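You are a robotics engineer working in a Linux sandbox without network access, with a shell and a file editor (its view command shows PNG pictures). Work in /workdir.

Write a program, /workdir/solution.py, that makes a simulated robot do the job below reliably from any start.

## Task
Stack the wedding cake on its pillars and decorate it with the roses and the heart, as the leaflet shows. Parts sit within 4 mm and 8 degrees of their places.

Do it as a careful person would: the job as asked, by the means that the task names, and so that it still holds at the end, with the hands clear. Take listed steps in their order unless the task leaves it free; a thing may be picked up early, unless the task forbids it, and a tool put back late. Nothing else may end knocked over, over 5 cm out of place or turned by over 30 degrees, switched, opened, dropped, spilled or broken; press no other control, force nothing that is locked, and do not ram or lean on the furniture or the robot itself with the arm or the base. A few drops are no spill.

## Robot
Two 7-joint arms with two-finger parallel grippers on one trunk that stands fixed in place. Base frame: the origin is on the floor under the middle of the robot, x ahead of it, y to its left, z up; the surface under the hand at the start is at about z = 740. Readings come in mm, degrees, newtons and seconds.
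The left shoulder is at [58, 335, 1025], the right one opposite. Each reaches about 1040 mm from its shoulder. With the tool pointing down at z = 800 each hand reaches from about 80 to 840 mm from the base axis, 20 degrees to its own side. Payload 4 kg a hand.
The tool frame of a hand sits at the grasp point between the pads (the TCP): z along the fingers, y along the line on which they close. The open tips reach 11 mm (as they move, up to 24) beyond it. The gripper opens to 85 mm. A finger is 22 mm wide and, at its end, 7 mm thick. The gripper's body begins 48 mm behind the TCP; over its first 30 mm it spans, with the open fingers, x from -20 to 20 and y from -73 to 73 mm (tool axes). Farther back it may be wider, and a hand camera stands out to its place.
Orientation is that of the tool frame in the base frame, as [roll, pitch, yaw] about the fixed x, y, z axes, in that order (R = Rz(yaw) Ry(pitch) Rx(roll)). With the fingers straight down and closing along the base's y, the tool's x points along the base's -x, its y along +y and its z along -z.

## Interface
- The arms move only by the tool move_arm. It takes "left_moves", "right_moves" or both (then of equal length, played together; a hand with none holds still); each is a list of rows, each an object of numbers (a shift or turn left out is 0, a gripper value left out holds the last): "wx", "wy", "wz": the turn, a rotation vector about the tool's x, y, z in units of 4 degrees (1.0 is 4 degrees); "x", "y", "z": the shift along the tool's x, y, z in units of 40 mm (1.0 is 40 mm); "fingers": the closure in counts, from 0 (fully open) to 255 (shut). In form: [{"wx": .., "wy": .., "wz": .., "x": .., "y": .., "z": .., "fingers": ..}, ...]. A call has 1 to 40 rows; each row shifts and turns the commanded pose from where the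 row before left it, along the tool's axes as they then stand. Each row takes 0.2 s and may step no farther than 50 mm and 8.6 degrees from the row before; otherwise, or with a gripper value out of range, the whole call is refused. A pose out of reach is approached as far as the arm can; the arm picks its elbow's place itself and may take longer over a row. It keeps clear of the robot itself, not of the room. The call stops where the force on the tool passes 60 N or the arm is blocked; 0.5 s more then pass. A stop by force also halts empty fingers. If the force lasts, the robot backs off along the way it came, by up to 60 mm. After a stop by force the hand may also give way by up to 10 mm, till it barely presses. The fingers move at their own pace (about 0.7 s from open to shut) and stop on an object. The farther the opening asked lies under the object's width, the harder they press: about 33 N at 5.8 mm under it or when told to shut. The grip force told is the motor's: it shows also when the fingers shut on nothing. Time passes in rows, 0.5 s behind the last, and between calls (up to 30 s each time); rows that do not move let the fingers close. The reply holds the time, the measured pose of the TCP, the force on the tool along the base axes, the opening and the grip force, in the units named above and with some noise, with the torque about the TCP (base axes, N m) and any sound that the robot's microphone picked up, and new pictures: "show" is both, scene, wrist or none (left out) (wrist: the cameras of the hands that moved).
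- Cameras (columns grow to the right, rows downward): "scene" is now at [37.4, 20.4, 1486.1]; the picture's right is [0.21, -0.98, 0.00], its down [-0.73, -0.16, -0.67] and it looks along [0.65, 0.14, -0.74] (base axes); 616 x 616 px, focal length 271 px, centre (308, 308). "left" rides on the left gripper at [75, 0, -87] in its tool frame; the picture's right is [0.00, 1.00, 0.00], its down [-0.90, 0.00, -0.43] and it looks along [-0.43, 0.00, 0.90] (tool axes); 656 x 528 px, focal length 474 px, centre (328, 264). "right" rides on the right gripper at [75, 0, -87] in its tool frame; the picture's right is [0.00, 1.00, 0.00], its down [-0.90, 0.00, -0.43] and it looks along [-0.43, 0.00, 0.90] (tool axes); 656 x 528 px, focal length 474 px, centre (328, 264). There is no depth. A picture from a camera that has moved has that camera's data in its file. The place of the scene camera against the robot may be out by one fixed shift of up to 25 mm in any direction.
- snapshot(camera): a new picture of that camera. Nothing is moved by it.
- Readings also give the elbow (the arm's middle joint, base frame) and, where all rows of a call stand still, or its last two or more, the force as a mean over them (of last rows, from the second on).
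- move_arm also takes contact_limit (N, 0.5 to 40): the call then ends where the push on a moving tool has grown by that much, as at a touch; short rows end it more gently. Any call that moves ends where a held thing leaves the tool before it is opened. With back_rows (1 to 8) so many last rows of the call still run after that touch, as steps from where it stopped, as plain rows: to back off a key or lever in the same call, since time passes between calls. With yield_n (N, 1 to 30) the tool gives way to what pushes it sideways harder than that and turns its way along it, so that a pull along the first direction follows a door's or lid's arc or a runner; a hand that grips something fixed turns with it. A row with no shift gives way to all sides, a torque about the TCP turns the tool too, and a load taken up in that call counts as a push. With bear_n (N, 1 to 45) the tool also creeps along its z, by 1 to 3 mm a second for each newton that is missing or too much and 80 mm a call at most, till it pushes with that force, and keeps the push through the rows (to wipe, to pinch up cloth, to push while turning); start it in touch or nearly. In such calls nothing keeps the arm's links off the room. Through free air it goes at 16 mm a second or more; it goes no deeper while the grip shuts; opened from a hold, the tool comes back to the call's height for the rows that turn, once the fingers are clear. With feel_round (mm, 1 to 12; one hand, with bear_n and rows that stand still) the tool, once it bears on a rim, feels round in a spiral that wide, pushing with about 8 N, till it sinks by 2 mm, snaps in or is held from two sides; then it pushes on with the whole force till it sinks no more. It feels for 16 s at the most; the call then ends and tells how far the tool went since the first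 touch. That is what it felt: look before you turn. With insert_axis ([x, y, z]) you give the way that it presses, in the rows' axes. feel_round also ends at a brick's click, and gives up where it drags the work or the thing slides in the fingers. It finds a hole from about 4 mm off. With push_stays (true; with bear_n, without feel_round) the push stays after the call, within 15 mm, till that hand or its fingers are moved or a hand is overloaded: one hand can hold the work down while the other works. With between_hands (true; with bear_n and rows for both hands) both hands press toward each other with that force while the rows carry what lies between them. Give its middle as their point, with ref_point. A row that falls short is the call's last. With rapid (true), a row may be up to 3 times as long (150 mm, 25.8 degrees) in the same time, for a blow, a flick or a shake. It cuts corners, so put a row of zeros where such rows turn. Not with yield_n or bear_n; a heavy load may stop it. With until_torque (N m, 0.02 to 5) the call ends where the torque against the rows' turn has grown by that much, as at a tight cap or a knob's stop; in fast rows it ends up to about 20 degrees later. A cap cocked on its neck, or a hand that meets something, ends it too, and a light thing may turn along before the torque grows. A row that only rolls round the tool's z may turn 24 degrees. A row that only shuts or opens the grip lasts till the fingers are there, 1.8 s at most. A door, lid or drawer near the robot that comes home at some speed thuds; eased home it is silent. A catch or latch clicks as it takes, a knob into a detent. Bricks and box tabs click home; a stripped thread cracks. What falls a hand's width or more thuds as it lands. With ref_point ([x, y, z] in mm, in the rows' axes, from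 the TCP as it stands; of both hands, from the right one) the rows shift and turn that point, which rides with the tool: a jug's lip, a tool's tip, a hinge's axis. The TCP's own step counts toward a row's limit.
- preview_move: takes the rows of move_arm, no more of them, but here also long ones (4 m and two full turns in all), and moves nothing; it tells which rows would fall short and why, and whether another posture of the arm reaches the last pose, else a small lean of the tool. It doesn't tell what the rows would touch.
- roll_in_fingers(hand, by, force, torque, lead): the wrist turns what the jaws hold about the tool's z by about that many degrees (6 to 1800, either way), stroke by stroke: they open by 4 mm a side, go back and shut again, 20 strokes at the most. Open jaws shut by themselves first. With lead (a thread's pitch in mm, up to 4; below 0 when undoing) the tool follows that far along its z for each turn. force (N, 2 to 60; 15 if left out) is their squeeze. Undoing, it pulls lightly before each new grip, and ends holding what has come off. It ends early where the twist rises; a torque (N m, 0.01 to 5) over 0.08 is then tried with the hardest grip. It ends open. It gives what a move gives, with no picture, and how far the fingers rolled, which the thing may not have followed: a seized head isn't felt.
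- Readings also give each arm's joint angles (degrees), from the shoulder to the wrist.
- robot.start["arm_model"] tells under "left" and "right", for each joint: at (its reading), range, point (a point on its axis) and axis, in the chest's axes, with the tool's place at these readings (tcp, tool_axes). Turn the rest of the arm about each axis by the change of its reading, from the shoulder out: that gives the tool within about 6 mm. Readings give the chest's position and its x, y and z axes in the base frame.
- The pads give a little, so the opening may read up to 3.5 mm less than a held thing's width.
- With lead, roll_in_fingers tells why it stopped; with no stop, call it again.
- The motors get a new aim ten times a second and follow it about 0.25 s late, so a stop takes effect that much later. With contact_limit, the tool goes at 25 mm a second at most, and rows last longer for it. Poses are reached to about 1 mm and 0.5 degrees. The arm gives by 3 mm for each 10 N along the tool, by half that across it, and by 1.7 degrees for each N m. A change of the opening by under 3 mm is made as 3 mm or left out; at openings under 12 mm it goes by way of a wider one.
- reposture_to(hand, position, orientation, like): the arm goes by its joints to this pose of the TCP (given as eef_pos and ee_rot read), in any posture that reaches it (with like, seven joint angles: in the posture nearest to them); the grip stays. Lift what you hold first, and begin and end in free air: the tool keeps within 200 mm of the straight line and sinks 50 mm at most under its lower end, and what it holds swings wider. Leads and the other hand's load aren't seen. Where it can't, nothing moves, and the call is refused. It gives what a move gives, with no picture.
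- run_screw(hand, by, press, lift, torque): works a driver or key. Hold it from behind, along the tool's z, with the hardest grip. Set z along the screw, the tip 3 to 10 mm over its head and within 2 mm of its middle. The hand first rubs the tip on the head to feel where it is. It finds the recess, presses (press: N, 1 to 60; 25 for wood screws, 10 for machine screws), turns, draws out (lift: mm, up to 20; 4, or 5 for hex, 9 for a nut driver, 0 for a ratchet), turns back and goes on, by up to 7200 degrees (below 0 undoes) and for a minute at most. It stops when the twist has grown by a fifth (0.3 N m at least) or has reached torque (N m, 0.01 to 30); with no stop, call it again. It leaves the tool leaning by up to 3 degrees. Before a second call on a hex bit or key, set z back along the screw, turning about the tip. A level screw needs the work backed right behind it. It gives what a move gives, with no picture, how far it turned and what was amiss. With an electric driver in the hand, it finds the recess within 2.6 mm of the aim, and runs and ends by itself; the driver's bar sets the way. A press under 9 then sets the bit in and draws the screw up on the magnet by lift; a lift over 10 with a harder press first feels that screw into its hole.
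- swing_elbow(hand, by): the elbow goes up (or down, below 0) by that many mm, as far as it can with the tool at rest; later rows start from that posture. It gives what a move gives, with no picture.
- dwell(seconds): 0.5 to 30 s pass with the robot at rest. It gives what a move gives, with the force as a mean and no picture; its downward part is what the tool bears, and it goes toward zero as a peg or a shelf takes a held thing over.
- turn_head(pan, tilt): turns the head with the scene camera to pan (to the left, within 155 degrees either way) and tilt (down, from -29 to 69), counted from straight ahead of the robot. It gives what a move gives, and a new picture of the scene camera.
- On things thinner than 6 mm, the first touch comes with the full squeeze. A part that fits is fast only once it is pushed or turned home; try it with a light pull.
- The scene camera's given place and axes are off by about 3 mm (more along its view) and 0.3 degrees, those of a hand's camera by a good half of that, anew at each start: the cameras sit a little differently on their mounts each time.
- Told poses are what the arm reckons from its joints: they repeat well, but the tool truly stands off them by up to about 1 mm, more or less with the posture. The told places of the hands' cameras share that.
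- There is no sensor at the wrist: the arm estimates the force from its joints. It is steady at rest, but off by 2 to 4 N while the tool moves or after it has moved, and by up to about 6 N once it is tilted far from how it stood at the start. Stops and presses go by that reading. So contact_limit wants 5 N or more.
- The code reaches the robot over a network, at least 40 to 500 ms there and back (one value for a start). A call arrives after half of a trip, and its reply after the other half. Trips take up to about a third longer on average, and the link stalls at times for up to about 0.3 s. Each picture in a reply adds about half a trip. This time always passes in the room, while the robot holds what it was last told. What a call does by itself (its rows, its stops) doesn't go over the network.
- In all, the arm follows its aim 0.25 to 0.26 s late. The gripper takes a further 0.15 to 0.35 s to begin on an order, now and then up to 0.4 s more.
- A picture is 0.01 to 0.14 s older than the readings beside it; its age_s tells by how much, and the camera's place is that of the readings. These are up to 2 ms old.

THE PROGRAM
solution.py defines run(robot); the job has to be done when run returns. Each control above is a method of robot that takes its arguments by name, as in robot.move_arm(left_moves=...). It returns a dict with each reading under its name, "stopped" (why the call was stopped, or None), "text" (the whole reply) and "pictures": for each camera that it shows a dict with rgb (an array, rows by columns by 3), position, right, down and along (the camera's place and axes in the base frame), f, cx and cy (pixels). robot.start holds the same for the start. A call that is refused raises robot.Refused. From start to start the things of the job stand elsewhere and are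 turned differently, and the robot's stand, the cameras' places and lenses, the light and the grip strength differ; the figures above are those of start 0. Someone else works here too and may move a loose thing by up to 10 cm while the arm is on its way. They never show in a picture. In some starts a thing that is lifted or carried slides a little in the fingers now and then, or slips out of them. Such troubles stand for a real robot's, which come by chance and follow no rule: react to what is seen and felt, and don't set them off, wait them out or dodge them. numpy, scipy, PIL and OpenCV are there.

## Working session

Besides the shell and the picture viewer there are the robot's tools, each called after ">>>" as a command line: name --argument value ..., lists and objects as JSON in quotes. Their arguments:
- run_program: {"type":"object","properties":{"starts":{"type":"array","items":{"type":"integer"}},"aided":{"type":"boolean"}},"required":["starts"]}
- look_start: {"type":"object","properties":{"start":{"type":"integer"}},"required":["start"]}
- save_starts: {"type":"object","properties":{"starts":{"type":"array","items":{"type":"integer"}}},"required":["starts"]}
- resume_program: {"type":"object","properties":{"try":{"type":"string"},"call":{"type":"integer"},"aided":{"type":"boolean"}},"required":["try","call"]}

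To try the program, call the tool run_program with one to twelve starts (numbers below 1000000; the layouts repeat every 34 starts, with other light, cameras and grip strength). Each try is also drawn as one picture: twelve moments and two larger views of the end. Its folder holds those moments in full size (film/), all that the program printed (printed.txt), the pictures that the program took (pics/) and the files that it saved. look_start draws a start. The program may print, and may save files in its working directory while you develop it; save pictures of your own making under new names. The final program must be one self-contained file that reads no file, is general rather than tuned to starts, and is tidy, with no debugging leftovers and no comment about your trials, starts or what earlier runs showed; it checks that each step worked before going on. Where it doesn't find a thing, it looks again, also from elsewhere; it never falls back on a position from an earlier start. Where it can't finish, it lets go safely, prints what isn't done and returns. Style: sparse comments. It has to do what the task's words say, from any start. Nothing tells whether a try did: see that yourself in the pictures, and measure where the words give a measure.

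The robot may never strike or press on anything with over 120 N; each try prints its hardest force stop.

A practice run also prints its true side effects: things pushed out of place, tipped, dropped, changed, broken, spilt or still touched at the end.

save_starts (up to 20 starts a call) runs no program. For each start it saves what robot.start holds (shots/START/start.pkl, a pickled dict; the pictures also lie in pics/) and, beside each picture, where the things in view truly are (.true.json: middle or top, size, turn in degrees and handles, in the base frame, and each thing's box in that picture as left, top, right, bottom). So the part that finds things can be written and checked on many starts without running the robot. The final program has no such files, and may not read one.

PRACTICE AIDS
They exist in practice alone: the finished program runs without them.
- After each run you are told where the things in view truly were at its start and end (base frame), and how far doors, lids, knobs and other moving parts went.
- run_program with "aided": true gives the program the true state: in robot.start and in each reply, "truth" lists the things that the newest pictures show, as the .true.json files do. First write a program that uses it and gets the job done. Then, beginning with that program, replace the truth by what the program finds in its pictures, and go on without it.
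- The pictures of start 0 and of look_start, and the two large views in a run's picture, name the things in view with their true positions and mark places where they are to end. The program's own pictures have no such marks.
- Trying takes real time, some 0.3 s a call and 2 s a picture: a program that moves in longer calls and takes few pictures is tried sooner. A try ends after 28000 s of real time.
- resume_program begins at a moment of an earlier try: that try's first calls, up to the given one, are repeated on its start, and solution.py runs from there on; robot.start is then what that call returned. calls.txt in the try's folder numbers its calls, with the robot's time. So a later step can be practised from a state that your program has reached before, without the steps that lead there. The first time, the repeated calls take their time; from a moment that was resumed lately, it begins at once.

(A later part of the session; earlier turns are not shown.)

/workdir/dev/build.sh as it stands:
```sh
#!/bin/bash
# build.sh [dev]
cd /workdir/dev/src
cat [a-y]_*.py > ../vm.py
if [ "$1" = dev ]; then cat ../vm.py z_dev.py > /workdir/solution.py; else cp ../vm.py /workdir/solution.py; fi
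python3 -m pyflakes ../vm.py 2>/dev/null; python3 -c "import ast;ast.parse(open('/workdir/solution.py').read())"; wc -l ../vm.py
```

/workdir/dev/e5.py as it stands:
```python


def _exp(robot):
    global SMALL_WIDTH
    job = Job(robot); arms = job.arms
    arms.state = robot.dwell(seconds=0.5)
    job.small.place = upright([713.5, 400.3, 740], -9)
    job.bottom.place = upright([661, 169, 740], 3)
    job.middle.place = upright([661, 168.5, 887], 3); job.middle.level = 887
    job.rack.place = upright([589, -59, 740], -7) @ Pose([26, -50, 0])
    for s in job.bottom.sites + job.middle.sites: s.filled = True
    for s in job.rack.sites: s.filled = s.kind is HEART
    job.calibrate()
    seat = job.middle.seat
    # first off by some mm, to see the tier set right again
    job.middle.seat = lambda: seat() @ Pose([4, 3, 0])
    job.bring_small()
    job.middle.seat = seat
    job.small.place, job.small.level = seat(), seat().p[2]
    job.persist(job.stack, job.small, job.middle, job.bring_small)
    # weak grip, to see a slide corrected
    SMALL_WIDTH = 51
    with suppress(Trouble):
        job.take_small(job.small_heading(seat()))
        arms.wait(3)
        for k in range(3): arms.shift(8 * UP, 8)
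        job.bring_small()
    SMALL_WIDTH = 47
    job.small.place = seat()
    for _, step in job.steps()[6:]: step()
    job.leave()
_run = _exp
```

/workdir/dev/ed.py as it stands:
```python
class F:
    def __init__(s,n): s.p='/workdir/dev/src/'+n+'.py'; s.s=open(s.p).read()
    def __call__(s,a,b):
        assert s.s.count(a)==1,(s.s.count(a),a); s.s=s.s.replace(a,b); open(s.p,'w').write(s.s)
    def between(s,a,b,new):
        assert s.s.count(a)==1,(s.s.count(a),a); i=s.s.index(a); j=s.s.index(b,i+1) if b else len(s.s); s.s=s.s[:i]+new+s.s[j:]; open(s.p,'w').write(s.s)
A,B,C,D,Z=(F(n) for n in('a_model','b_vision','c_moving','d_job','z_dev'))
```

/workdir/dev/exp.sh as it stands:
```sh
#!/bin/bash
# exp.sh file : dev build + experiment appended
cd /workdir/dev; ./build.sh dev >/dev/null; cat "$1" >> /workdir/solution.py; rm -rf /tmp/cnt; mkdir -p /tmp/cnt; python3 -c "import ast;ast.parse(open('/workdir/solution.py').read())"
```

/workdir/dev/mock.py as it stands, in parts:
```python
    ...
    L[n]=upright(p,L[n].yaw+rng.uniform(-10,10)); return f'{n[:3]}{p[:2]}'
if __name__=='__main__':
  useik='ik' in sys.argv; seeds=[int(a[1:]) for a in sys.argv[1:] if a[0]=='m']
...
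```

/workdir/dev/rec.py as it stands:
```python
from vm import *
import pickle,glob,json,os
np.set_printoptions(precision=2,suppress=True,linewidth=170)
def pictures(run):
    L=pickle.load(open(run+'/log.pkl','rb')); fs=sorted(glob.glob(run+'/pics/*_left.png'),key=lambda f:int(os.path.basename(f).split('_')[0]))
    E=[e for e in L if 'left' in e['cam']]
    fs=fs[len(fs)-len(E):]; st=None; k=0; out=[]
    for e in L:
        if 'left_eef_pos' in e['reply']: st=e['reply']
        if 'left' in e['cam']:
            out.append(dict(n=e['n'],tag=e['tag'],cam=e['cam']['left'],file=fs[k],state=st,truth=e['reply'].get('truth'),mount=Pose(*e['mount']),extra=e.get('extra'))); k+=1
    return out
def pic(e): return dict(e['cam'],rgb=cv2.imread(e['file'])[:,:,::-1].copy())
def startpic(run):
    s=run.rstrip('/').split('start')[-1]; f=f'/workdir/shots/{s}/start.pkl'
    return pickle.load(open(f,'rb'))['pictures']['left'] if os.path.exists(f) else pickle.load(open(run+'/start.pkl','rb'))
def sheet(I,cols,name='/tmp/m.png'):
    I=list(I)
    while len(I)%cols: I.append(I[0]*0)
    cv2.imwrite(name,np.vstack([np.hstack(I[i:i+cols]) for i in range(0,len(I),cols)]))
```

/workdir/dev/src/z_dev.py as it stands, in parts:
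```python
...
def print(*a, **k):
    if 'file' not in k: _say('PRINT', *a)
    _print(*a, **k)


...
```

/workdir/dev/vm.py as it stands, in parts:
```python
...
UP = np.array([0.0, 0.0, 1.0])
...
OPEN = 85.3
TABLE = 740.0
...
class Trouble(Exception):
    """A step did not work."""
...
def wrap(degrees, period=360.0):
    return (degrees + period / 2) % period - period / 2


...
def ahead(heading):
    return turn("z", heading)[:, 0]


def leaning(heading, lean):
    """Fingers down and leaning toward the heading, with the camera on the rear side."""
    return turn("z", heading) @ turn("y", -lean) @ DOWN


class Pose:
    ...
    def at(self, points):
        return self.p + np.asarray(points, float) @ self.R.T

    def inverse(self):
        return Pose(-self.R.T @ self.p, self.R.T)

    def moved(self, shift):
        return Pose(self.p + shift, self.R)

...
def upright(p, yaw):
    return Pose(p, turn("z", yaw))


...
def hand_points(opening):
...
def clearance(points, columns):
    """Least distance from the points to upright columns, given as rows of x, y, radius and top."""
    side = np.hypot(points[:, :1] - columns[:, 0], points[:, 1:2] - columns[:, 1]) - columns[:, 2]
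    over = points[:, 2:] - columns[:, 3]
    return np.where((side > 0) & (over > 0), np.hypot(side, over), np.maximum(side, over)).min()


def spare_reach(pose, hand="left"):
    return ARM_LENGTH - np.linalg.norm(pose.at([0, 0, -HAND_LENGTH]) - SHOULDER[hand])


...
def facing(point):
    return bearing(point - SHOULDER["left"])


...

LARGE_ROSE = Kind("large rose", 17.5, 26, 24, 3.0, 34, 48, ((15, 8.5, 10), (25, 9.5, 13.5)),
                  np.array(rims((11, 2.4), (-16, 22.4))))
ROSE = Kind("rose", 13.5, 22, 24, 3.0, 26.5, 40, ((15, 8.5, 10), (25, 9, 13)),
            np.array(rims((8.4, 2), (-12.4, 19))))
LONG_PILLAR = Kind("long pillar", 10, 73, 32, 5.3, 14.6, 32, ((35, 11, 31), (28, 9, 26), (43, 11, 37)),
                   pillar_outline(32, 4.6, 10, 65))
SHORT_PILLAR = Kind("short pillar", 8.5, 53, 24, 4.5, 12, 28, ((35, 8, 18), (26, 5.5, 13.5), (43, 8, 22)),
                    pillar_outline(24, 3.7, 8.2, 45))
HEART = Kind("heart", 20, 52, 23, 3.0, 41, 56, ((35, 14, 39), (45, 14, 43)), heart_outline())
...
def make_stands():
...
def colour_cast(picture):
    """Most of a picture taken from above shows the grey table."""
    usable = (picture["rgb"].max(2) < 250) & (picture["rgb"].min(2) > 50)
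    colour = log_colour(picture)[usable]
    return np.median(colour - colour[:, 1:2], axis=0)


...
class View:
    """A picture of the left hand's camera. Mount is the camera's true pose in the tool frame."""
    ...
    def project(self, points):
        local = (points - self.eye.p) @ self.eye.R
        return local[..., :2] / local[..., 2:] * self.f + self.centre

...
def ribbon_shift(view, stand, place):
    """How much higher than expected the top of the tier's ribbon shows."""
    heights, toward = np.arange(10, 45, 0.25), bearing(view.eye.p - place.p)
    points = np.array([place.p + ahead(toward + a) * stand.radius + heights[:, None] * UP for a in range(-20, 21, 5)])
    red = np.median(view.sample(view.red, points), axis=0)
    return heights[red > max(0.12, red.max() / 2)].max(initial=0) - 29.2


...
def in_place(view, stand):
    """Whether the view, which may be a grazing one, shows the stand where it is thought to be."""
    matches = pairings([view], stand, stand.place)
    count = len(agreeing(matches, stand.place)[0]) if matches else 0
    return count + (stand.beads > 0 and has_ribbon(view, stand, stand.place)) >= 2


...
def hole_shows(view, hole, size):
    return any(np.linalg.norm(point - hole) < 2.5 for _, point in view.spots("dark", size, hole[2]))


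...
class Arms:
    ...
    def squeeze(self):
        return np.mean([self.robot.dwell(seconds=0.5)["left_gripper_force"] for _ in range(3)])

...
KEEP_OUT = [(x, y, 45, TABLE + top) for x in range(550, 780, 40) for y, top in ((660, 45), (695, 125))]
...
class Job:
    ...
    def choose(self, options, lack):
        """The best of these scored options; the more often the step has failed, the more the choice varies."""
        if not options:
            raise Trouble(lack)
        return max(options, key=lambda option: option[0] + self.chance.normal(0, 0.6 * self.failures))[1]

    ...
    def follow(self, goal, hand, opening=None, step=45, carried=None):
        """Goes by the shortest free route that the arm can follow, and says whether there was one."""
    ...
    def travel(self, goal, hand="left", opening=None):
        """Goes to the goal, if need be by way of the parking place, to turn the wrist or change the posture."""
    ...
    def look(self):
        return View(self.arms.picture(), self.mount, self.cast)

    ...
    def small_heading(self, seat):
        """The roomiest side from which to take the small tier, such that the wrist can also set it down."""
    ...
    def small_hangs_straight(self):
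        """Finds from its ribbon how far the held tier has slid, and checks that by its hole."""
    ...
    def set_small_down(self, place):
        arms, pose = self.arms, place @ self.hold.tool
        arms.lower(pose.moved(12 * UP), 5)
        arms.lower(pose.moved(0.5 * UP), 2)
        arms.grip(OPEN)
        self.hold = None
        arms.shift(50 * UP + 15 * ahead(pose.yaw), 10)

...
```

```bash
cd /workdir; cut -c1-170 runs/034_start53/dev.txt
```

```text
[c2 t797] mount [0.4 2.6 1.1]
[c2 t797] == bring_small 
[c5 t802]  upd middle tier gg [661.2 167.4 887. ] 3.2 err [ 0.2 -0.6 -0. ] yaw 0.2 
[c8 t806]  upd small tier gd [713.5 400.1 740. ] -8.9 err [0.5 0.1 0. ] yaw 0.1 
[c11 t809]  upd small tier gd [713.2 400.2 740. ] -8.7 err [ 0.2  0.2 -0. ] yaw 0.3 
[c13 t813]  upd small tier gd [713.2 400.7 740.1] -8.6 err [0.2 0.7 0.1] yaw 0.4 
[c19 t824]    hand small cake tier [-26.4  -0.5  20. ] tilt 0 yaw -99.0 at [713.0, 400.0, 769.0] w 85.0 0.1
[c25 t836]    hand small cake tier [ 2.2 -0.9 12.2] tilt 0 yaw -99.0 at [714.0, 400.0, 793.0] w 47.6 2.4
[c25 t836]    ribbon 0.3
[c28 t845]    hand small cake tier [ 2.1 -0.4 11.6] tilt 0 yaw -87.0 at [665.0, 170.0, 1058.0] w 47.6 2.7
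[c28 t845]    ribbon 0.3
[c29 t845]    hand small cake tier [ 2.1 -0.5 11.5] tilt 0 yaw -87.0 at [665.0, 170.0, 1058.0] w 47.6 2.7
[c36 t864] STOP stopped in row 9 (left hand): the held thing left the tool; the commanded pose is now the measured one F [-1.0, -1.3, 4.6] w 48.0
[c39 t871] PRINT bring_small 
[c39 t871] cpu 1.5607221949999999
```

```bash
cd /workdir/dev; python3 - <<'E'
from rec import *
P=pictures('../runs/034_start53')
sheet([cv2.resize(cv2.imread(e['file']),None,fx=.75,fy=.75) for e in P[-9:]],3)
E
```

```text
(no output)
```

View /tmp/m.png

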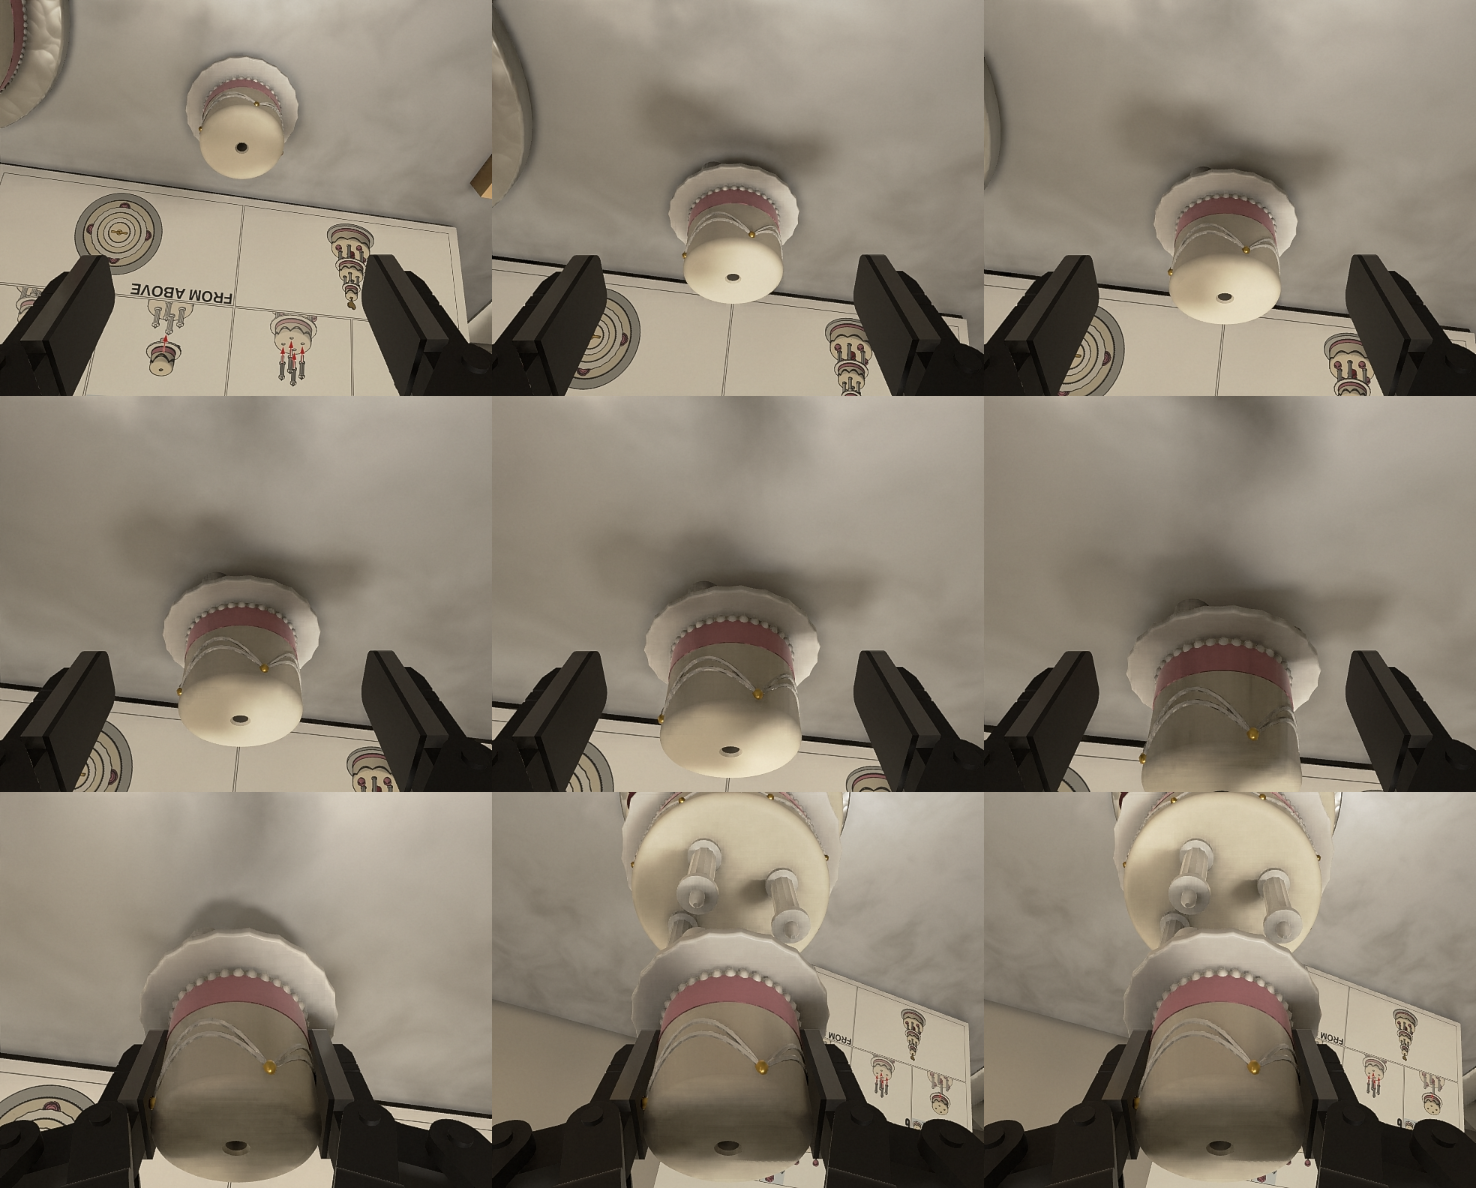

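```bash
cd /workdir/dev; python3 - <<'E'
from ed import *
D('''SMALL_GRIP = Pose([-1, 0, 41], leaning(0, 15))
''','''SMALL_GRIPS = [Pose([-0.5, 0, 41], leaning(0, lean)) for lean in (8, 20)]
''')
D.between('''    def small_heading(self''','''        tier, arms = self.small, self.arms
        self.travel(gripping(60''','''    def small_hold(self, seat):
        """The roomiest way to take the small tier, such that the wrist can also set it down: heading and grip."""
        tier, options = self.small, []
        swing = wrap(seat.yaw - tier.place.yaw)
        columns = self.columns(tier, table=False) if tier.level == TABLE else np.array(KEEP_OUT)
        least, most = sorted((facing(tier.place.p), facing(seat.p) - swing))[::-1]
        for heading, (rank, grip) in product(np.arange(least + 6, most + 315, 8), enumerate(SMALL_GRIPS)):
            at_seat = upright(seat.p + 30 * UP, heading + swing) @ grip
            poses = [upright(tier.place.p, heading) @ Pose([-back, 0, up]) @ grip
                     for back, up in ((0, 0), (30, 0), (60, 70), (0, 60))]
            room = min(clearance(np.vstack([pose.at(hand_points(OPEN)) for pose in poses]), columns),
                       *(spare_reach(pose) - 5 for pose in [*poses, at_seat]))
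            if room > 3:
                options.append((min(room, 15) - min(heading - least, 80) / 10 - 3 * rank, (heading, grip)))
        return self.choose(options, "there is no room for the hand at the small tier")

    def take_small(self, heading, grip):
        """Takes the small tier with a squeeze too light to mark it."""
        def gripping(back, up):
            return upright(tier.place.p, heading) @ Pose([-back, 0, up]) @ grip

''')
D.between('''    def small_hangs_straight(self''','''    def set_small_down''','''    def small_hangs_straight(self):
        """Finds from its ribbon whether the held tier has slid; if so, its hole has to agree."""
        view, tier = self.look(), self.small
        slid = ribbon_shift(view, tier, view.tool @ self.hold.tool.inverse())
        if abs(slid) > 1.5:
            tool = self.hold.tool.moved(-slid * UP)
            if not hole_shows(view, (view.tool @ tool.inverse()).at(tier.height * UP), HEART.hole):
                return False
            self.hold.tool = tool
        return True

    def carry_small(self, place, back=0):
        pose = place @ self.hold.tool
        return self.follow(pose.moved(30 * UP + back * ahead(pose.yaw)), "left", step=20, carried=self.small)

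''')
D.between('''            self.take_small(self.small_heading''','''        if self.carry_small(tier.place):''','''            self.take_small(*self.small_hold(self.middle.seat()))
        seat = self.middle.seat()
        if (self.small_hangs_straight() and self.carry_small(seat, 45) and in_place(self.look(), self.middle)
                and self.carry_small(seat) and self.small_hangs_straight()):
            return self.set_small_down(seat)
        if self.arms.squeeze() < 0.9:
            self.hold, tier.place, tier.level = None, seat, seat.p[2]
            raise Trouble("the small tier has left the fingers")
''')
D('''        least, most = sorted((facing(tier.place.p), facing(seat.p) - swing))[::-1]
        for heading, (rank, grip) in product(np.arange(least + 6, most + 315, 8), enumerate(SMALL_GRIPS)):''','''        right, left = sorted((facing(tier.place.p), facing(seat.p) - swing))
        for heading, (rank, grip) in product(np.arange(left + 6, right + 315, 8), enumerate(SMALL_GRIPS)):''')
D('''min(heading - least, 80)''','''min(heading - left, 80)''')
E
sed -i 's/job.take_small(job.small_heading(seat()))/job.take_small(*job.small_hold(seat()))/' e5.py; ./exp.sh e5.py
```

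```text
(no output)
```

>>> resume_program --try "030_start53" --call 481 --aided true

```text
start 53: the program ran to its end; ended at 1144 s after 227 calls; force stops 0; side effects: none; picture: runs/035_start53/film.png
truly, at the start (base frame, mm): bottom cake tier middle [661.0, 169.0, 781.0], turned -87.0 degrees; middle cake tier middle [565.0, 434.0, 773.0], turned -89.0 degrees; small cake tier middle [713.0, 400.0, 769.0], turned -99.0 degrees; long pillar middle [695.0, -46.0, 802.0], turned -97.0 degrees; short pillar middle [643.0, -40.0, 796.0], turned -97.0 degrees; sugar rose middle [540.0, -28.0, 781.0], turned -97.0 degrees; long pillar middle [689.0, -96.0, 802.0], turned -97.0 degrees; short pillar middle [637.0, -90.0, 796.0], turned -97.0 degrees; sugar rose middle [534.0, -78.0, 781.0], turned -97.0 degrees; long pillar middle [683.0, -146.0, 802.0], turned -97.0 degrees; short pillar middle [632.0, -140.0, 796.0], turned -97.0 degrees; sugar rose middle [528.0, -128.0, 781.0], turned -97.0 degrees; long pillar middle [678.0, -195.0, 802.0], turned -97.0 degrees; short pillar middle [626.0, -189.0, 796.0], turned -97.0 degrees; sugar rose middle [523.0, -177.0, 781.0], turned -97.0 degrees; large sugar rose middle [589.0, -59.0, 783.0], turned -97.0 degrees
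truly, at the end (base frame, mm): bottom cake tier middle [661.0, 169.0, 781.0], turned -87.0 degrees; middle cake tier middle [661.0, 168.0, 920.0], turned -87.0 degrees; sugar rose middle [665.0, 99.0, 821.0], turned -70.0 degrees; long pillar middle [627.0, 131.0, 842.0], turned -89.0 degrees; sugar rose middle [658.0, 239.0, 821.0], turned -54.0 degrees; long pillar middle [624.0, 203.0, 842.0], turned -84.0 degrees; sugar rose middle [591.0, 165.0, 821.0], turned -65.0 degrees; large sugar rose middle [661.0, 169.0, 823.0], turned -81.0 degrees; heart topper middle [414.0, 4.0, 746.0], turned 94.0 degrees; decoration block middle [609.0, -112.0, 761.0], turned -97.0 degrees; ribbed ring middle [580.0, -375.0, 747.0], turned -90.0 degrees; guide ring middle [675.0, -375.0, 744.0], turned -90.0 degrees; spacer ring middle [580.0, -465.0, 745.0], turned -90.0 degrees; beaded ring middle [770.0, -375.0, 745.0], turned -90.0 degrees; fluted ring middle [675.0, -465.0, 744.0], turned -90.0 degrees; quilted ring middle [770.0, -465.0, 751.0], turned -90.0 degrees
Trying again: the left hand did not get there (stopped in row 5 (left hand): the held thing left the tool; the commanded pose is now the measured one).
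Trying again: the heart is lost.
Trying again: the heart is lost.
Trying again: the heart is lost.
Trying again: the heart is lost.
Trying again: the heart is lost.
Traceback (most recent call last):
  File "solution.py", line 1371, in run
    _run(_Proxy(robot))
    ~~~~^^^^^^^^^^^^^^^
  File "solution.py", line 1406, in _exp
    for _, step in job.steps()[6:]: step()
                                    ~~~~^^
  File "solution.py", line 770, in <lambda>
    ("the heart", lambda: self.fill(self.small, HEART))]
                          ~~~~~~~~~^^^^^^^^^^^^^^^^^^^
  File "solution.py", line 1015, in fill
    self.persist(self.fill_site, stand, site)
    ~~~~~~~~~~~~^^^^^^^^^^^^^^^^^^^^^^^^^^^^^
  File "solution.py", line 776, in persist
    return step(*arguments)
  File "solution.py", line 1006, in fill_site
    self.trace(stand, site)
    ~~~~~~~~~~^^^^^^^^^^^^^
  File "solution.py", line 1291, in g
    r = f(self, *a, **k)
  File "solution.py", line 1002, in trace
    raise Trouble(f"the {site.kind.name} is lost")
<run_path>.Trouble: the heart is lost
trace small tier 0,0
```

```bash
cd /workdir; cut -c1-170 runs/035_start53/dev.txt
```

```text
[c2 t797] mount [0.4 2.6 1.1]
[c2 t797] == bring_small 
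[c5 t802]  upd middle tier gg [661.1 167.7 887. ] 3.1 err [ 0.1 -0.3 -0. ] yaw 0.1 
[c8 t806]  upd small tier gd [713.6 399.9 740. ] -8.9 err [ 0.6 -0.1  0. ] yaw 0.1 
[c11 t809]  upd small tier gd [713.2 400.1 740. ] -8.8 err [ 0.2  0.1 -0. ] yaw 0.2 
[c13 t813]  upd small tier gd [713.2 400.3 740. ] -8.7 err [0.2 0.3 0. ] yaw 0.3 
[c19 t824]    hand small cake tier [-28.2  -0.5  16. ] tilt 0 yaw -99.0 at [713.0, 400.0, 769.0] w 85.0 0.0
[c25 t836]    hand small cake tier [ 1.8 -0.8 12.1] tilt 0 yaw -99.0 at [714.0, 400.0, 793.0] w 47.6 2.2
[c25 t836]    ribbon 0.8
[c28 t845]    hand small cake tier [ 2.4  0.2 12. ] tilt 0 yaw -87.0 at [624.0, 153.0, 1057.0] w 47.6 2.2
[c31 t850]    hand small cake tier [ 2.3 -0.3 11.5] tilt 0 yaw -87.0 at [665.0, 170.0, 1058.0] w 47.6 2.0
[c31 t850]    ribbon 0.6
[c35 t860] == seated small tier 
[c41 t867]  upd small tier ggdgd [661.8 166.5 997.7] 2.3 err [ 0.8  0.5 -0.3] yaw 0.3 tilt 0.5
[c52 t884]    hand small cake tier [-23.5  -0.7  21. ] tilt 0 yaw -88.0 at [661.0, 166.0, 1027.0] w 85.0 0.0
[c57 t896] STOP stopped in row 9 (left hand): the held thing left the tool; the commanded pose is now the measured one F [0.7, -1.0, -0.2] w 50.7
[c62 t907] == bring_small 
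[c63 t907]    hand small cake tier [ 4.7 -0.2 14.3] tilt 1 yaw -89.0 at [661.0, 167.0, 1072.0] w 50.7 0.3
[c63 t907]    ribbon -4.7
[c66 t910]    hand small cake tier [ 5.6 -0.5 16. ] tilt 1 yaw -89.0 at [615.0, 174.0, 1057.0] w 50.7 0.9
[c69 t913]    hand small cake tier [ 5.4 -0.5 17.8] tilt 1 yaw -89.0 at [661.0, 167.0, 1055.0] w 50.7 0.6
[c69 t913]    ribbon -3.4
[c73 t924] == seated small tier 
[c79 t931]  upd small tier ggdgd [660.9 167.3 997.9] 0.5 err [ 0.9  0.3 -0.1] yaw -0.5 tilt 0.2
[c79 t931] == take heart
[c82 t935]  upd rack dddddddddddd [ 608.8 -112.2  740. ] -6.7 err [0.1 0.2] 
[c85 t939]  upd rack ddddddd [ 609.5 -111.4  740.1] -6.6 err [0.9 0.9] 
[c92 t952]    hand heart topper [15.1 -1.1 34.7] tilt 0 yaw -97.0 at [547.0, -156.0, 889.0] w 41.7 19.3
[c92 t952]  upd rack dddddddddd [ 609.2 -111.6  739.8] -6.7  
[c93 t952]    hand heart topper [15.1 -1.1 34.7] tilt 0 yaw -97.0 at [547.0, -156.0, 889.0] w 41.7 19.3
[c93 t952] == insert small tier 0,0
[c95 t957] STOP stopped in row 5 (left hand): the held thing left the tool; the commanded pose is now the measured one F [-2.2, -1.1, 1.1] w 35.5
[c95 t957] SOUND heard thud, thud
[c95 t957] PRINT Trying again: the left hand did not get there (stopped in row 5 (left hand): the held thing left the tool; the commanded pose is now the measured one).
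[c99 t967] == trace small tier 0,0
[c117 t988] PRINT Trying again: the heart is lost.
[c121 t998] == trace small tier 0,0
[c139 t1019] PRINT Trying again: the heart is lost.
[c143 t1029] == trace small tier 0,0
[c161 t1051] PRINT Trying again: the heart is lost.
[c165 t1061] == trace small tier 0,0
[c183 t1082] PRINT Trying again: the heart is lost.
[c187 t1092] == trace small tier 0,0
[c205 t1113] PRINT Trying again: the heart is lost.
[c209 t1123] == trace small tier 0,0
[c227 t1144] PRINT trace small tier 0,0
[c227 t1144] cpu 9.280370904
```

```bash
cd /workdir/dev; cat > fall.py <<'E'
from rec import *
KINDS={k.name:k for k in (LARGE_ROSE,ROSE,LONG_PILLAR,SHORT_PILLAR,HEART)}
TN={'large rose':'large sugar rose','rose':'sugar rose','long pillar':'long pillar','short pillar':'short pillar','heart':'heart topper'}
def cases():
    out=[]
    for run in sorted(glob.glob('/workdir/runs/029_start*')):
        P=pictures(run); cast=colour_cast(startpic(run)); E=[e for e in P if e['extra']]; used=[]
        k=0
        while k<len(E):
            g=[e for e in E[k:k+2] if np.all(e['extra']['spot']==E[k]['extra']['spot'])]; k+=len(g)
            kind=KINDS[g[0]['tag'][7:]]
            T=[t for e in g for t in e['truth'] or [] if t['name']==TN[kind.name] and t['tilt']>8]
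            T=[t for i,t in enumerate(T) if t['centre'] not in [u['centre'] for u in T[:i]]]
            stands=make_stands()
            for s,(p,R,f) in zip(stands,g[0]['extra']['stands']):
                s.place=Pose(p,R)
                for x,b in zip(s.sites,f): x.filled=b
            out.append(dict(run=run[-11:],kind=kind,E=g,cast=cast,truth=T,stands=stands,spot=g[0]['extra']['spot']))
    return out
if __name__=='__main__':
    C=cases(); I=[]
    for i,c in enumerate(C):
        print(i,c['run'],c['kind'].name,len(c['E']),c['spot'][:2].round(),[(t['centre'],t['tilt'],t['yaw']) for t in c['truth']])
        for t in c['truth'][-1:]:
            for e in c['E'][:1]:
                v=View(pic(e),e['mount'],c['cast']); p=v.project(np.array(t['centre']))
                im=cv2.resize(cv2.getRectSubPix(cv2.imread(e['file']),(200,200),tuple(map(float,p))),(260,260)); cv2.putText(im,str(i),(3,18),0,.6,(0,255,0),2); I.append(im)
    sheet(I,6)
E
python3 fall.py
```

```text
0 /029_start1 rose 2 [610. 195.] [([600.0, 204.0, 845.0], 144, 98.0)]
1 /029_start1 rose 2 [520. 142.] [([505.0, 71.0, 749.0], 69, -158.0), ([600.0, 204.0, 845.0], 144, 98.0)]
2 /029_start1 long pillar 2 [523. 186.] [([527.0, 205.0, 758.0], 101, 170.0)]
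3 /029_start1 short pillar 2 [654. 160.] [([678.0, 160.0, 831.0], 90, -101.0)]
4 /029_start1 short pillar 2 [584. 169.] [([815.0, 104.0, 749.0], 90, 166.0), ([613.0, 169.0, 829.0], 87, -82.0)]
5 /029_start1 heart 2 [552.  84.] []
6 029_start11 rose 2 [496.  72.] [([530.0, 14.0, 753.0], 88, -149.0)]
7 029_start11 rose 2 [454. 146.] [([530.0, 14.0, 753.0], 88, -149.0), ([394.0, 237.0, 753.0], 88, -148.0)]
8 029_start11 long pillar 2 [575. -87.] [([633.0, -116.0, 792.0], 90, 82.0)]
9 029_start11 long pillar 2 [637. -66.] [([633.0, -116.0, 792.0], 90, 82.0), ([927.0, -167.0, 750.0], 90, 55.0)]
10 029_start11 short pillar 2 [579.  67.] [([733.0, 99.0, 749.0], 90, -37.0)]
11 029_start11 short pillar 2 [545. 211.] [([733.0, 99.0, 749.0], 90, -37.0), ([575.0, 212.0, 831.0], 90, -67.0)]
12 029_start11 heart 2 [638. 157.] []
13 029_start16 rose 2 [564. 200.] [([534.0, 197.0, 835.0], 88, 148.0)]
14 029_start16 rose 2 [476. 182.] [([535.0, 198.0, 835.0], 88, 148.0), ([485.0, 256.0, 754.0], 92, -88.0)]
15 029_start16 short pillar 2 [450.  25.] [([510.0, 0.0, 791.0], 90, -120.0)]
16 029_start16 short pillar 2 [453. 233.] [([510.0, 0.0, 791.0], 90, -120.0), ([467.0, 219.0, 753.0], 99, -99.0)]
17 029_start16 heart 2 [550. 233.] []
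18 029_start19 large rose 2 [654. 172.] [([671.0, 173.0, 838.0], 31, -70.0)]
19 029_start19 long pillar 2 [594. 212.] [([495.0, 335.0, 750.0], 90, -51.0)]
20 029_start19 long pillar 2 [571. 125.] [([495.0, 335.0, 750.0], 90, -51.0), ([591.0, 30.0, 750.0], 90, -134.0)]
21 029_start19 short pillar 2 [681. 208.] [([698.0, 208.0, 831.0], 90, -88.0)]
22 029_start19 short pillar 2 [680. 209.] [([692.0, 195.0, 831.0], 90, 91.0), ([750.0, 265.0, 749.0], 90, 29.0)]
23 029_start19 heart 2 [692. 137.] []
24 /029_start4 rose 2 [724. 204.] []
25 /029_start4 long pillar 2 [530. 121.] [([688.0, 16.0, 750.0], 90, -104.0)]
26 /029_start4 short pillar 2 [609. 231.] [([608.0, 303.0, 748.0], 90, -62.0)]
27 /029_start4 short pillar 2 [614. 160.] [([608.0, 303.0, 748.0], 90, -62.0), ([636.0, 165.0, 831.0], 90, 97.0)]
28 /029_start4 heart 2 [511.  89.] []
29 /029_start8 rose 2 [578. 106.] [([705.0, -75.0, 749.0], 69, -151.0)]
30 /029_start8 long pillar 2 [538. -80.] [([582.0, -211.0, 750.0], 90, 85.0)]
31 /029_start8 short pillar 2 [536. 142.] [([497.0, 78.0, 748.0], 90, 80.0)]
32 /029_start8 short pillar 2 [610. 208.] [([497.0, 78.0, 748.0], 90, 80.0), ([645.0, 185.0, 831.0], 90, 47.0)]
33 /029_start8 heart 2 [ 444. -128.] []
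```

View /tmp/m.png

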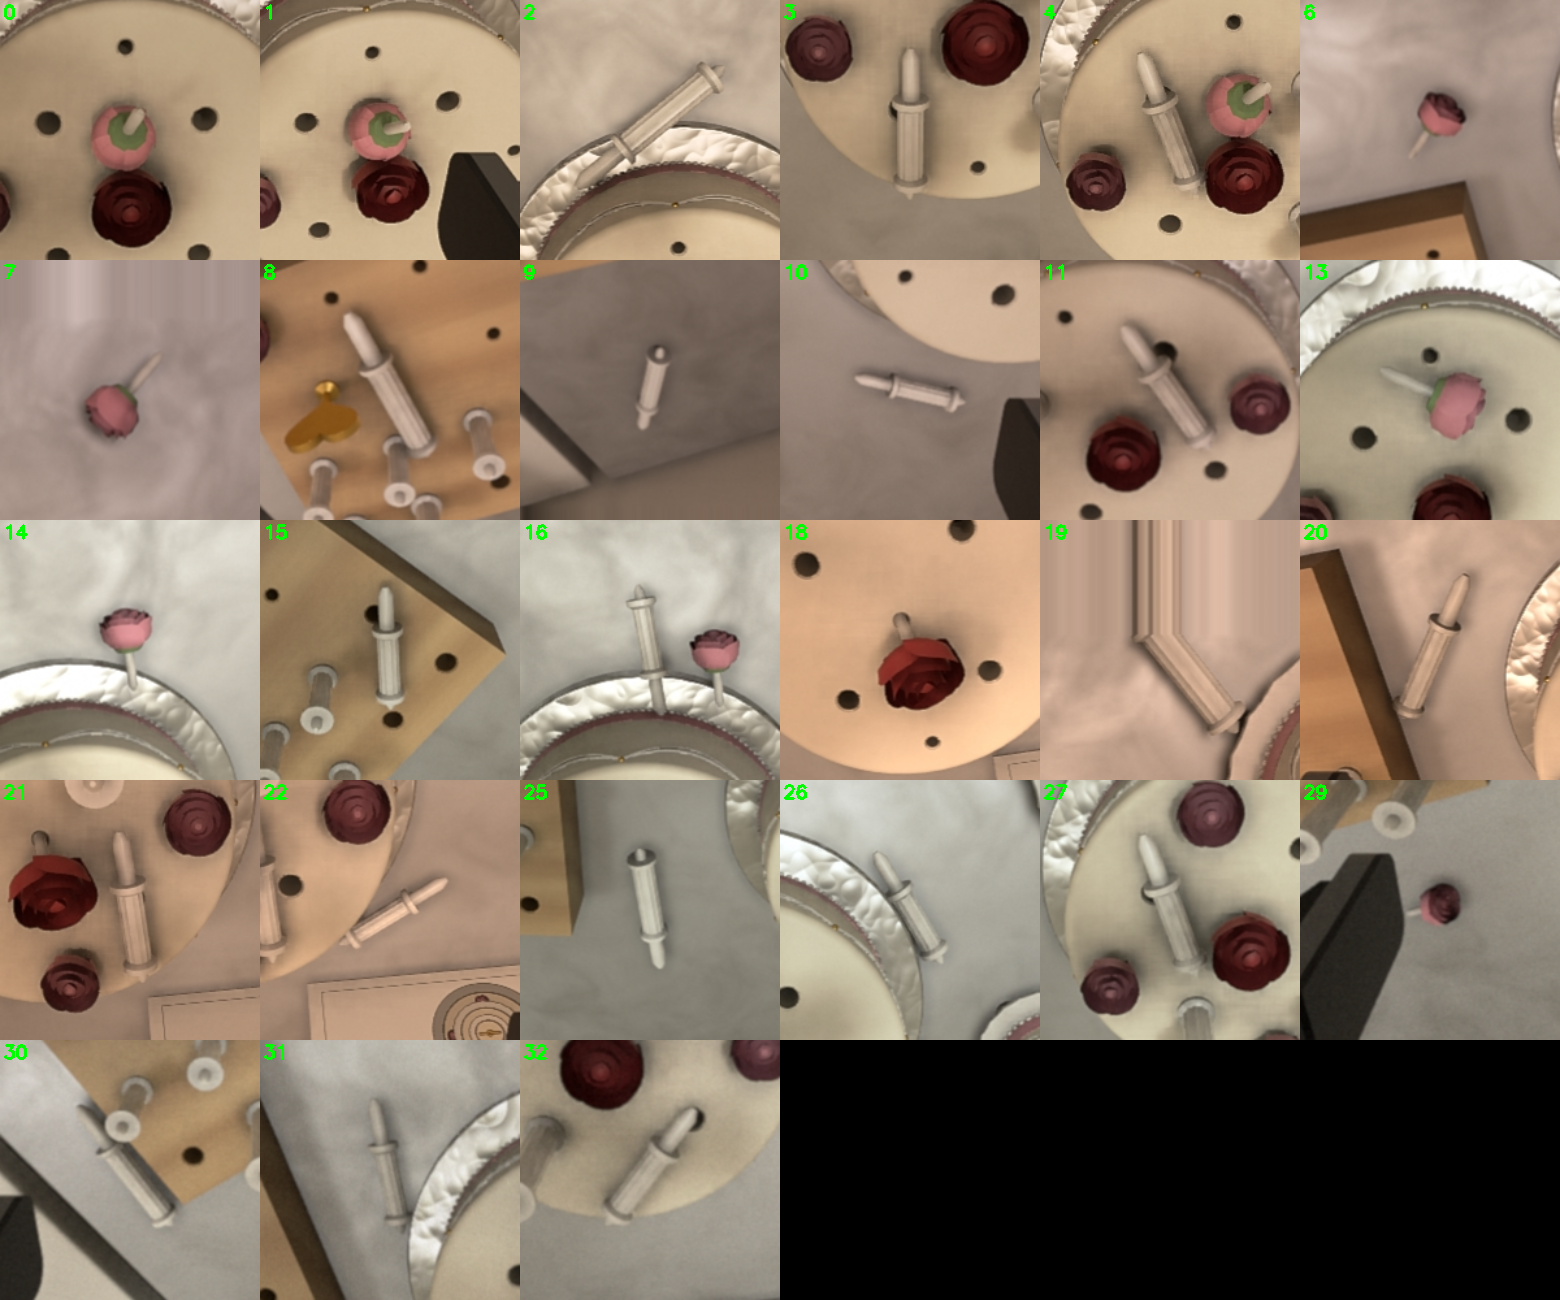

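```bash
cd /workdir/dev; python3 - <<'E'
from fall import *
C=cases(); I=[]
for i in (5,12,17,23,28,33,24):
    for e in C[i]['E']:
        im=cv2.resize(cv2.imread(e['file']),None,fx=.6,fy=.6); cv2.putText(im,str(i),(3,18),0,.6,(0,255,0),2); I.append(im)
sheet(I,4)
E
```

```text
(no output)
```

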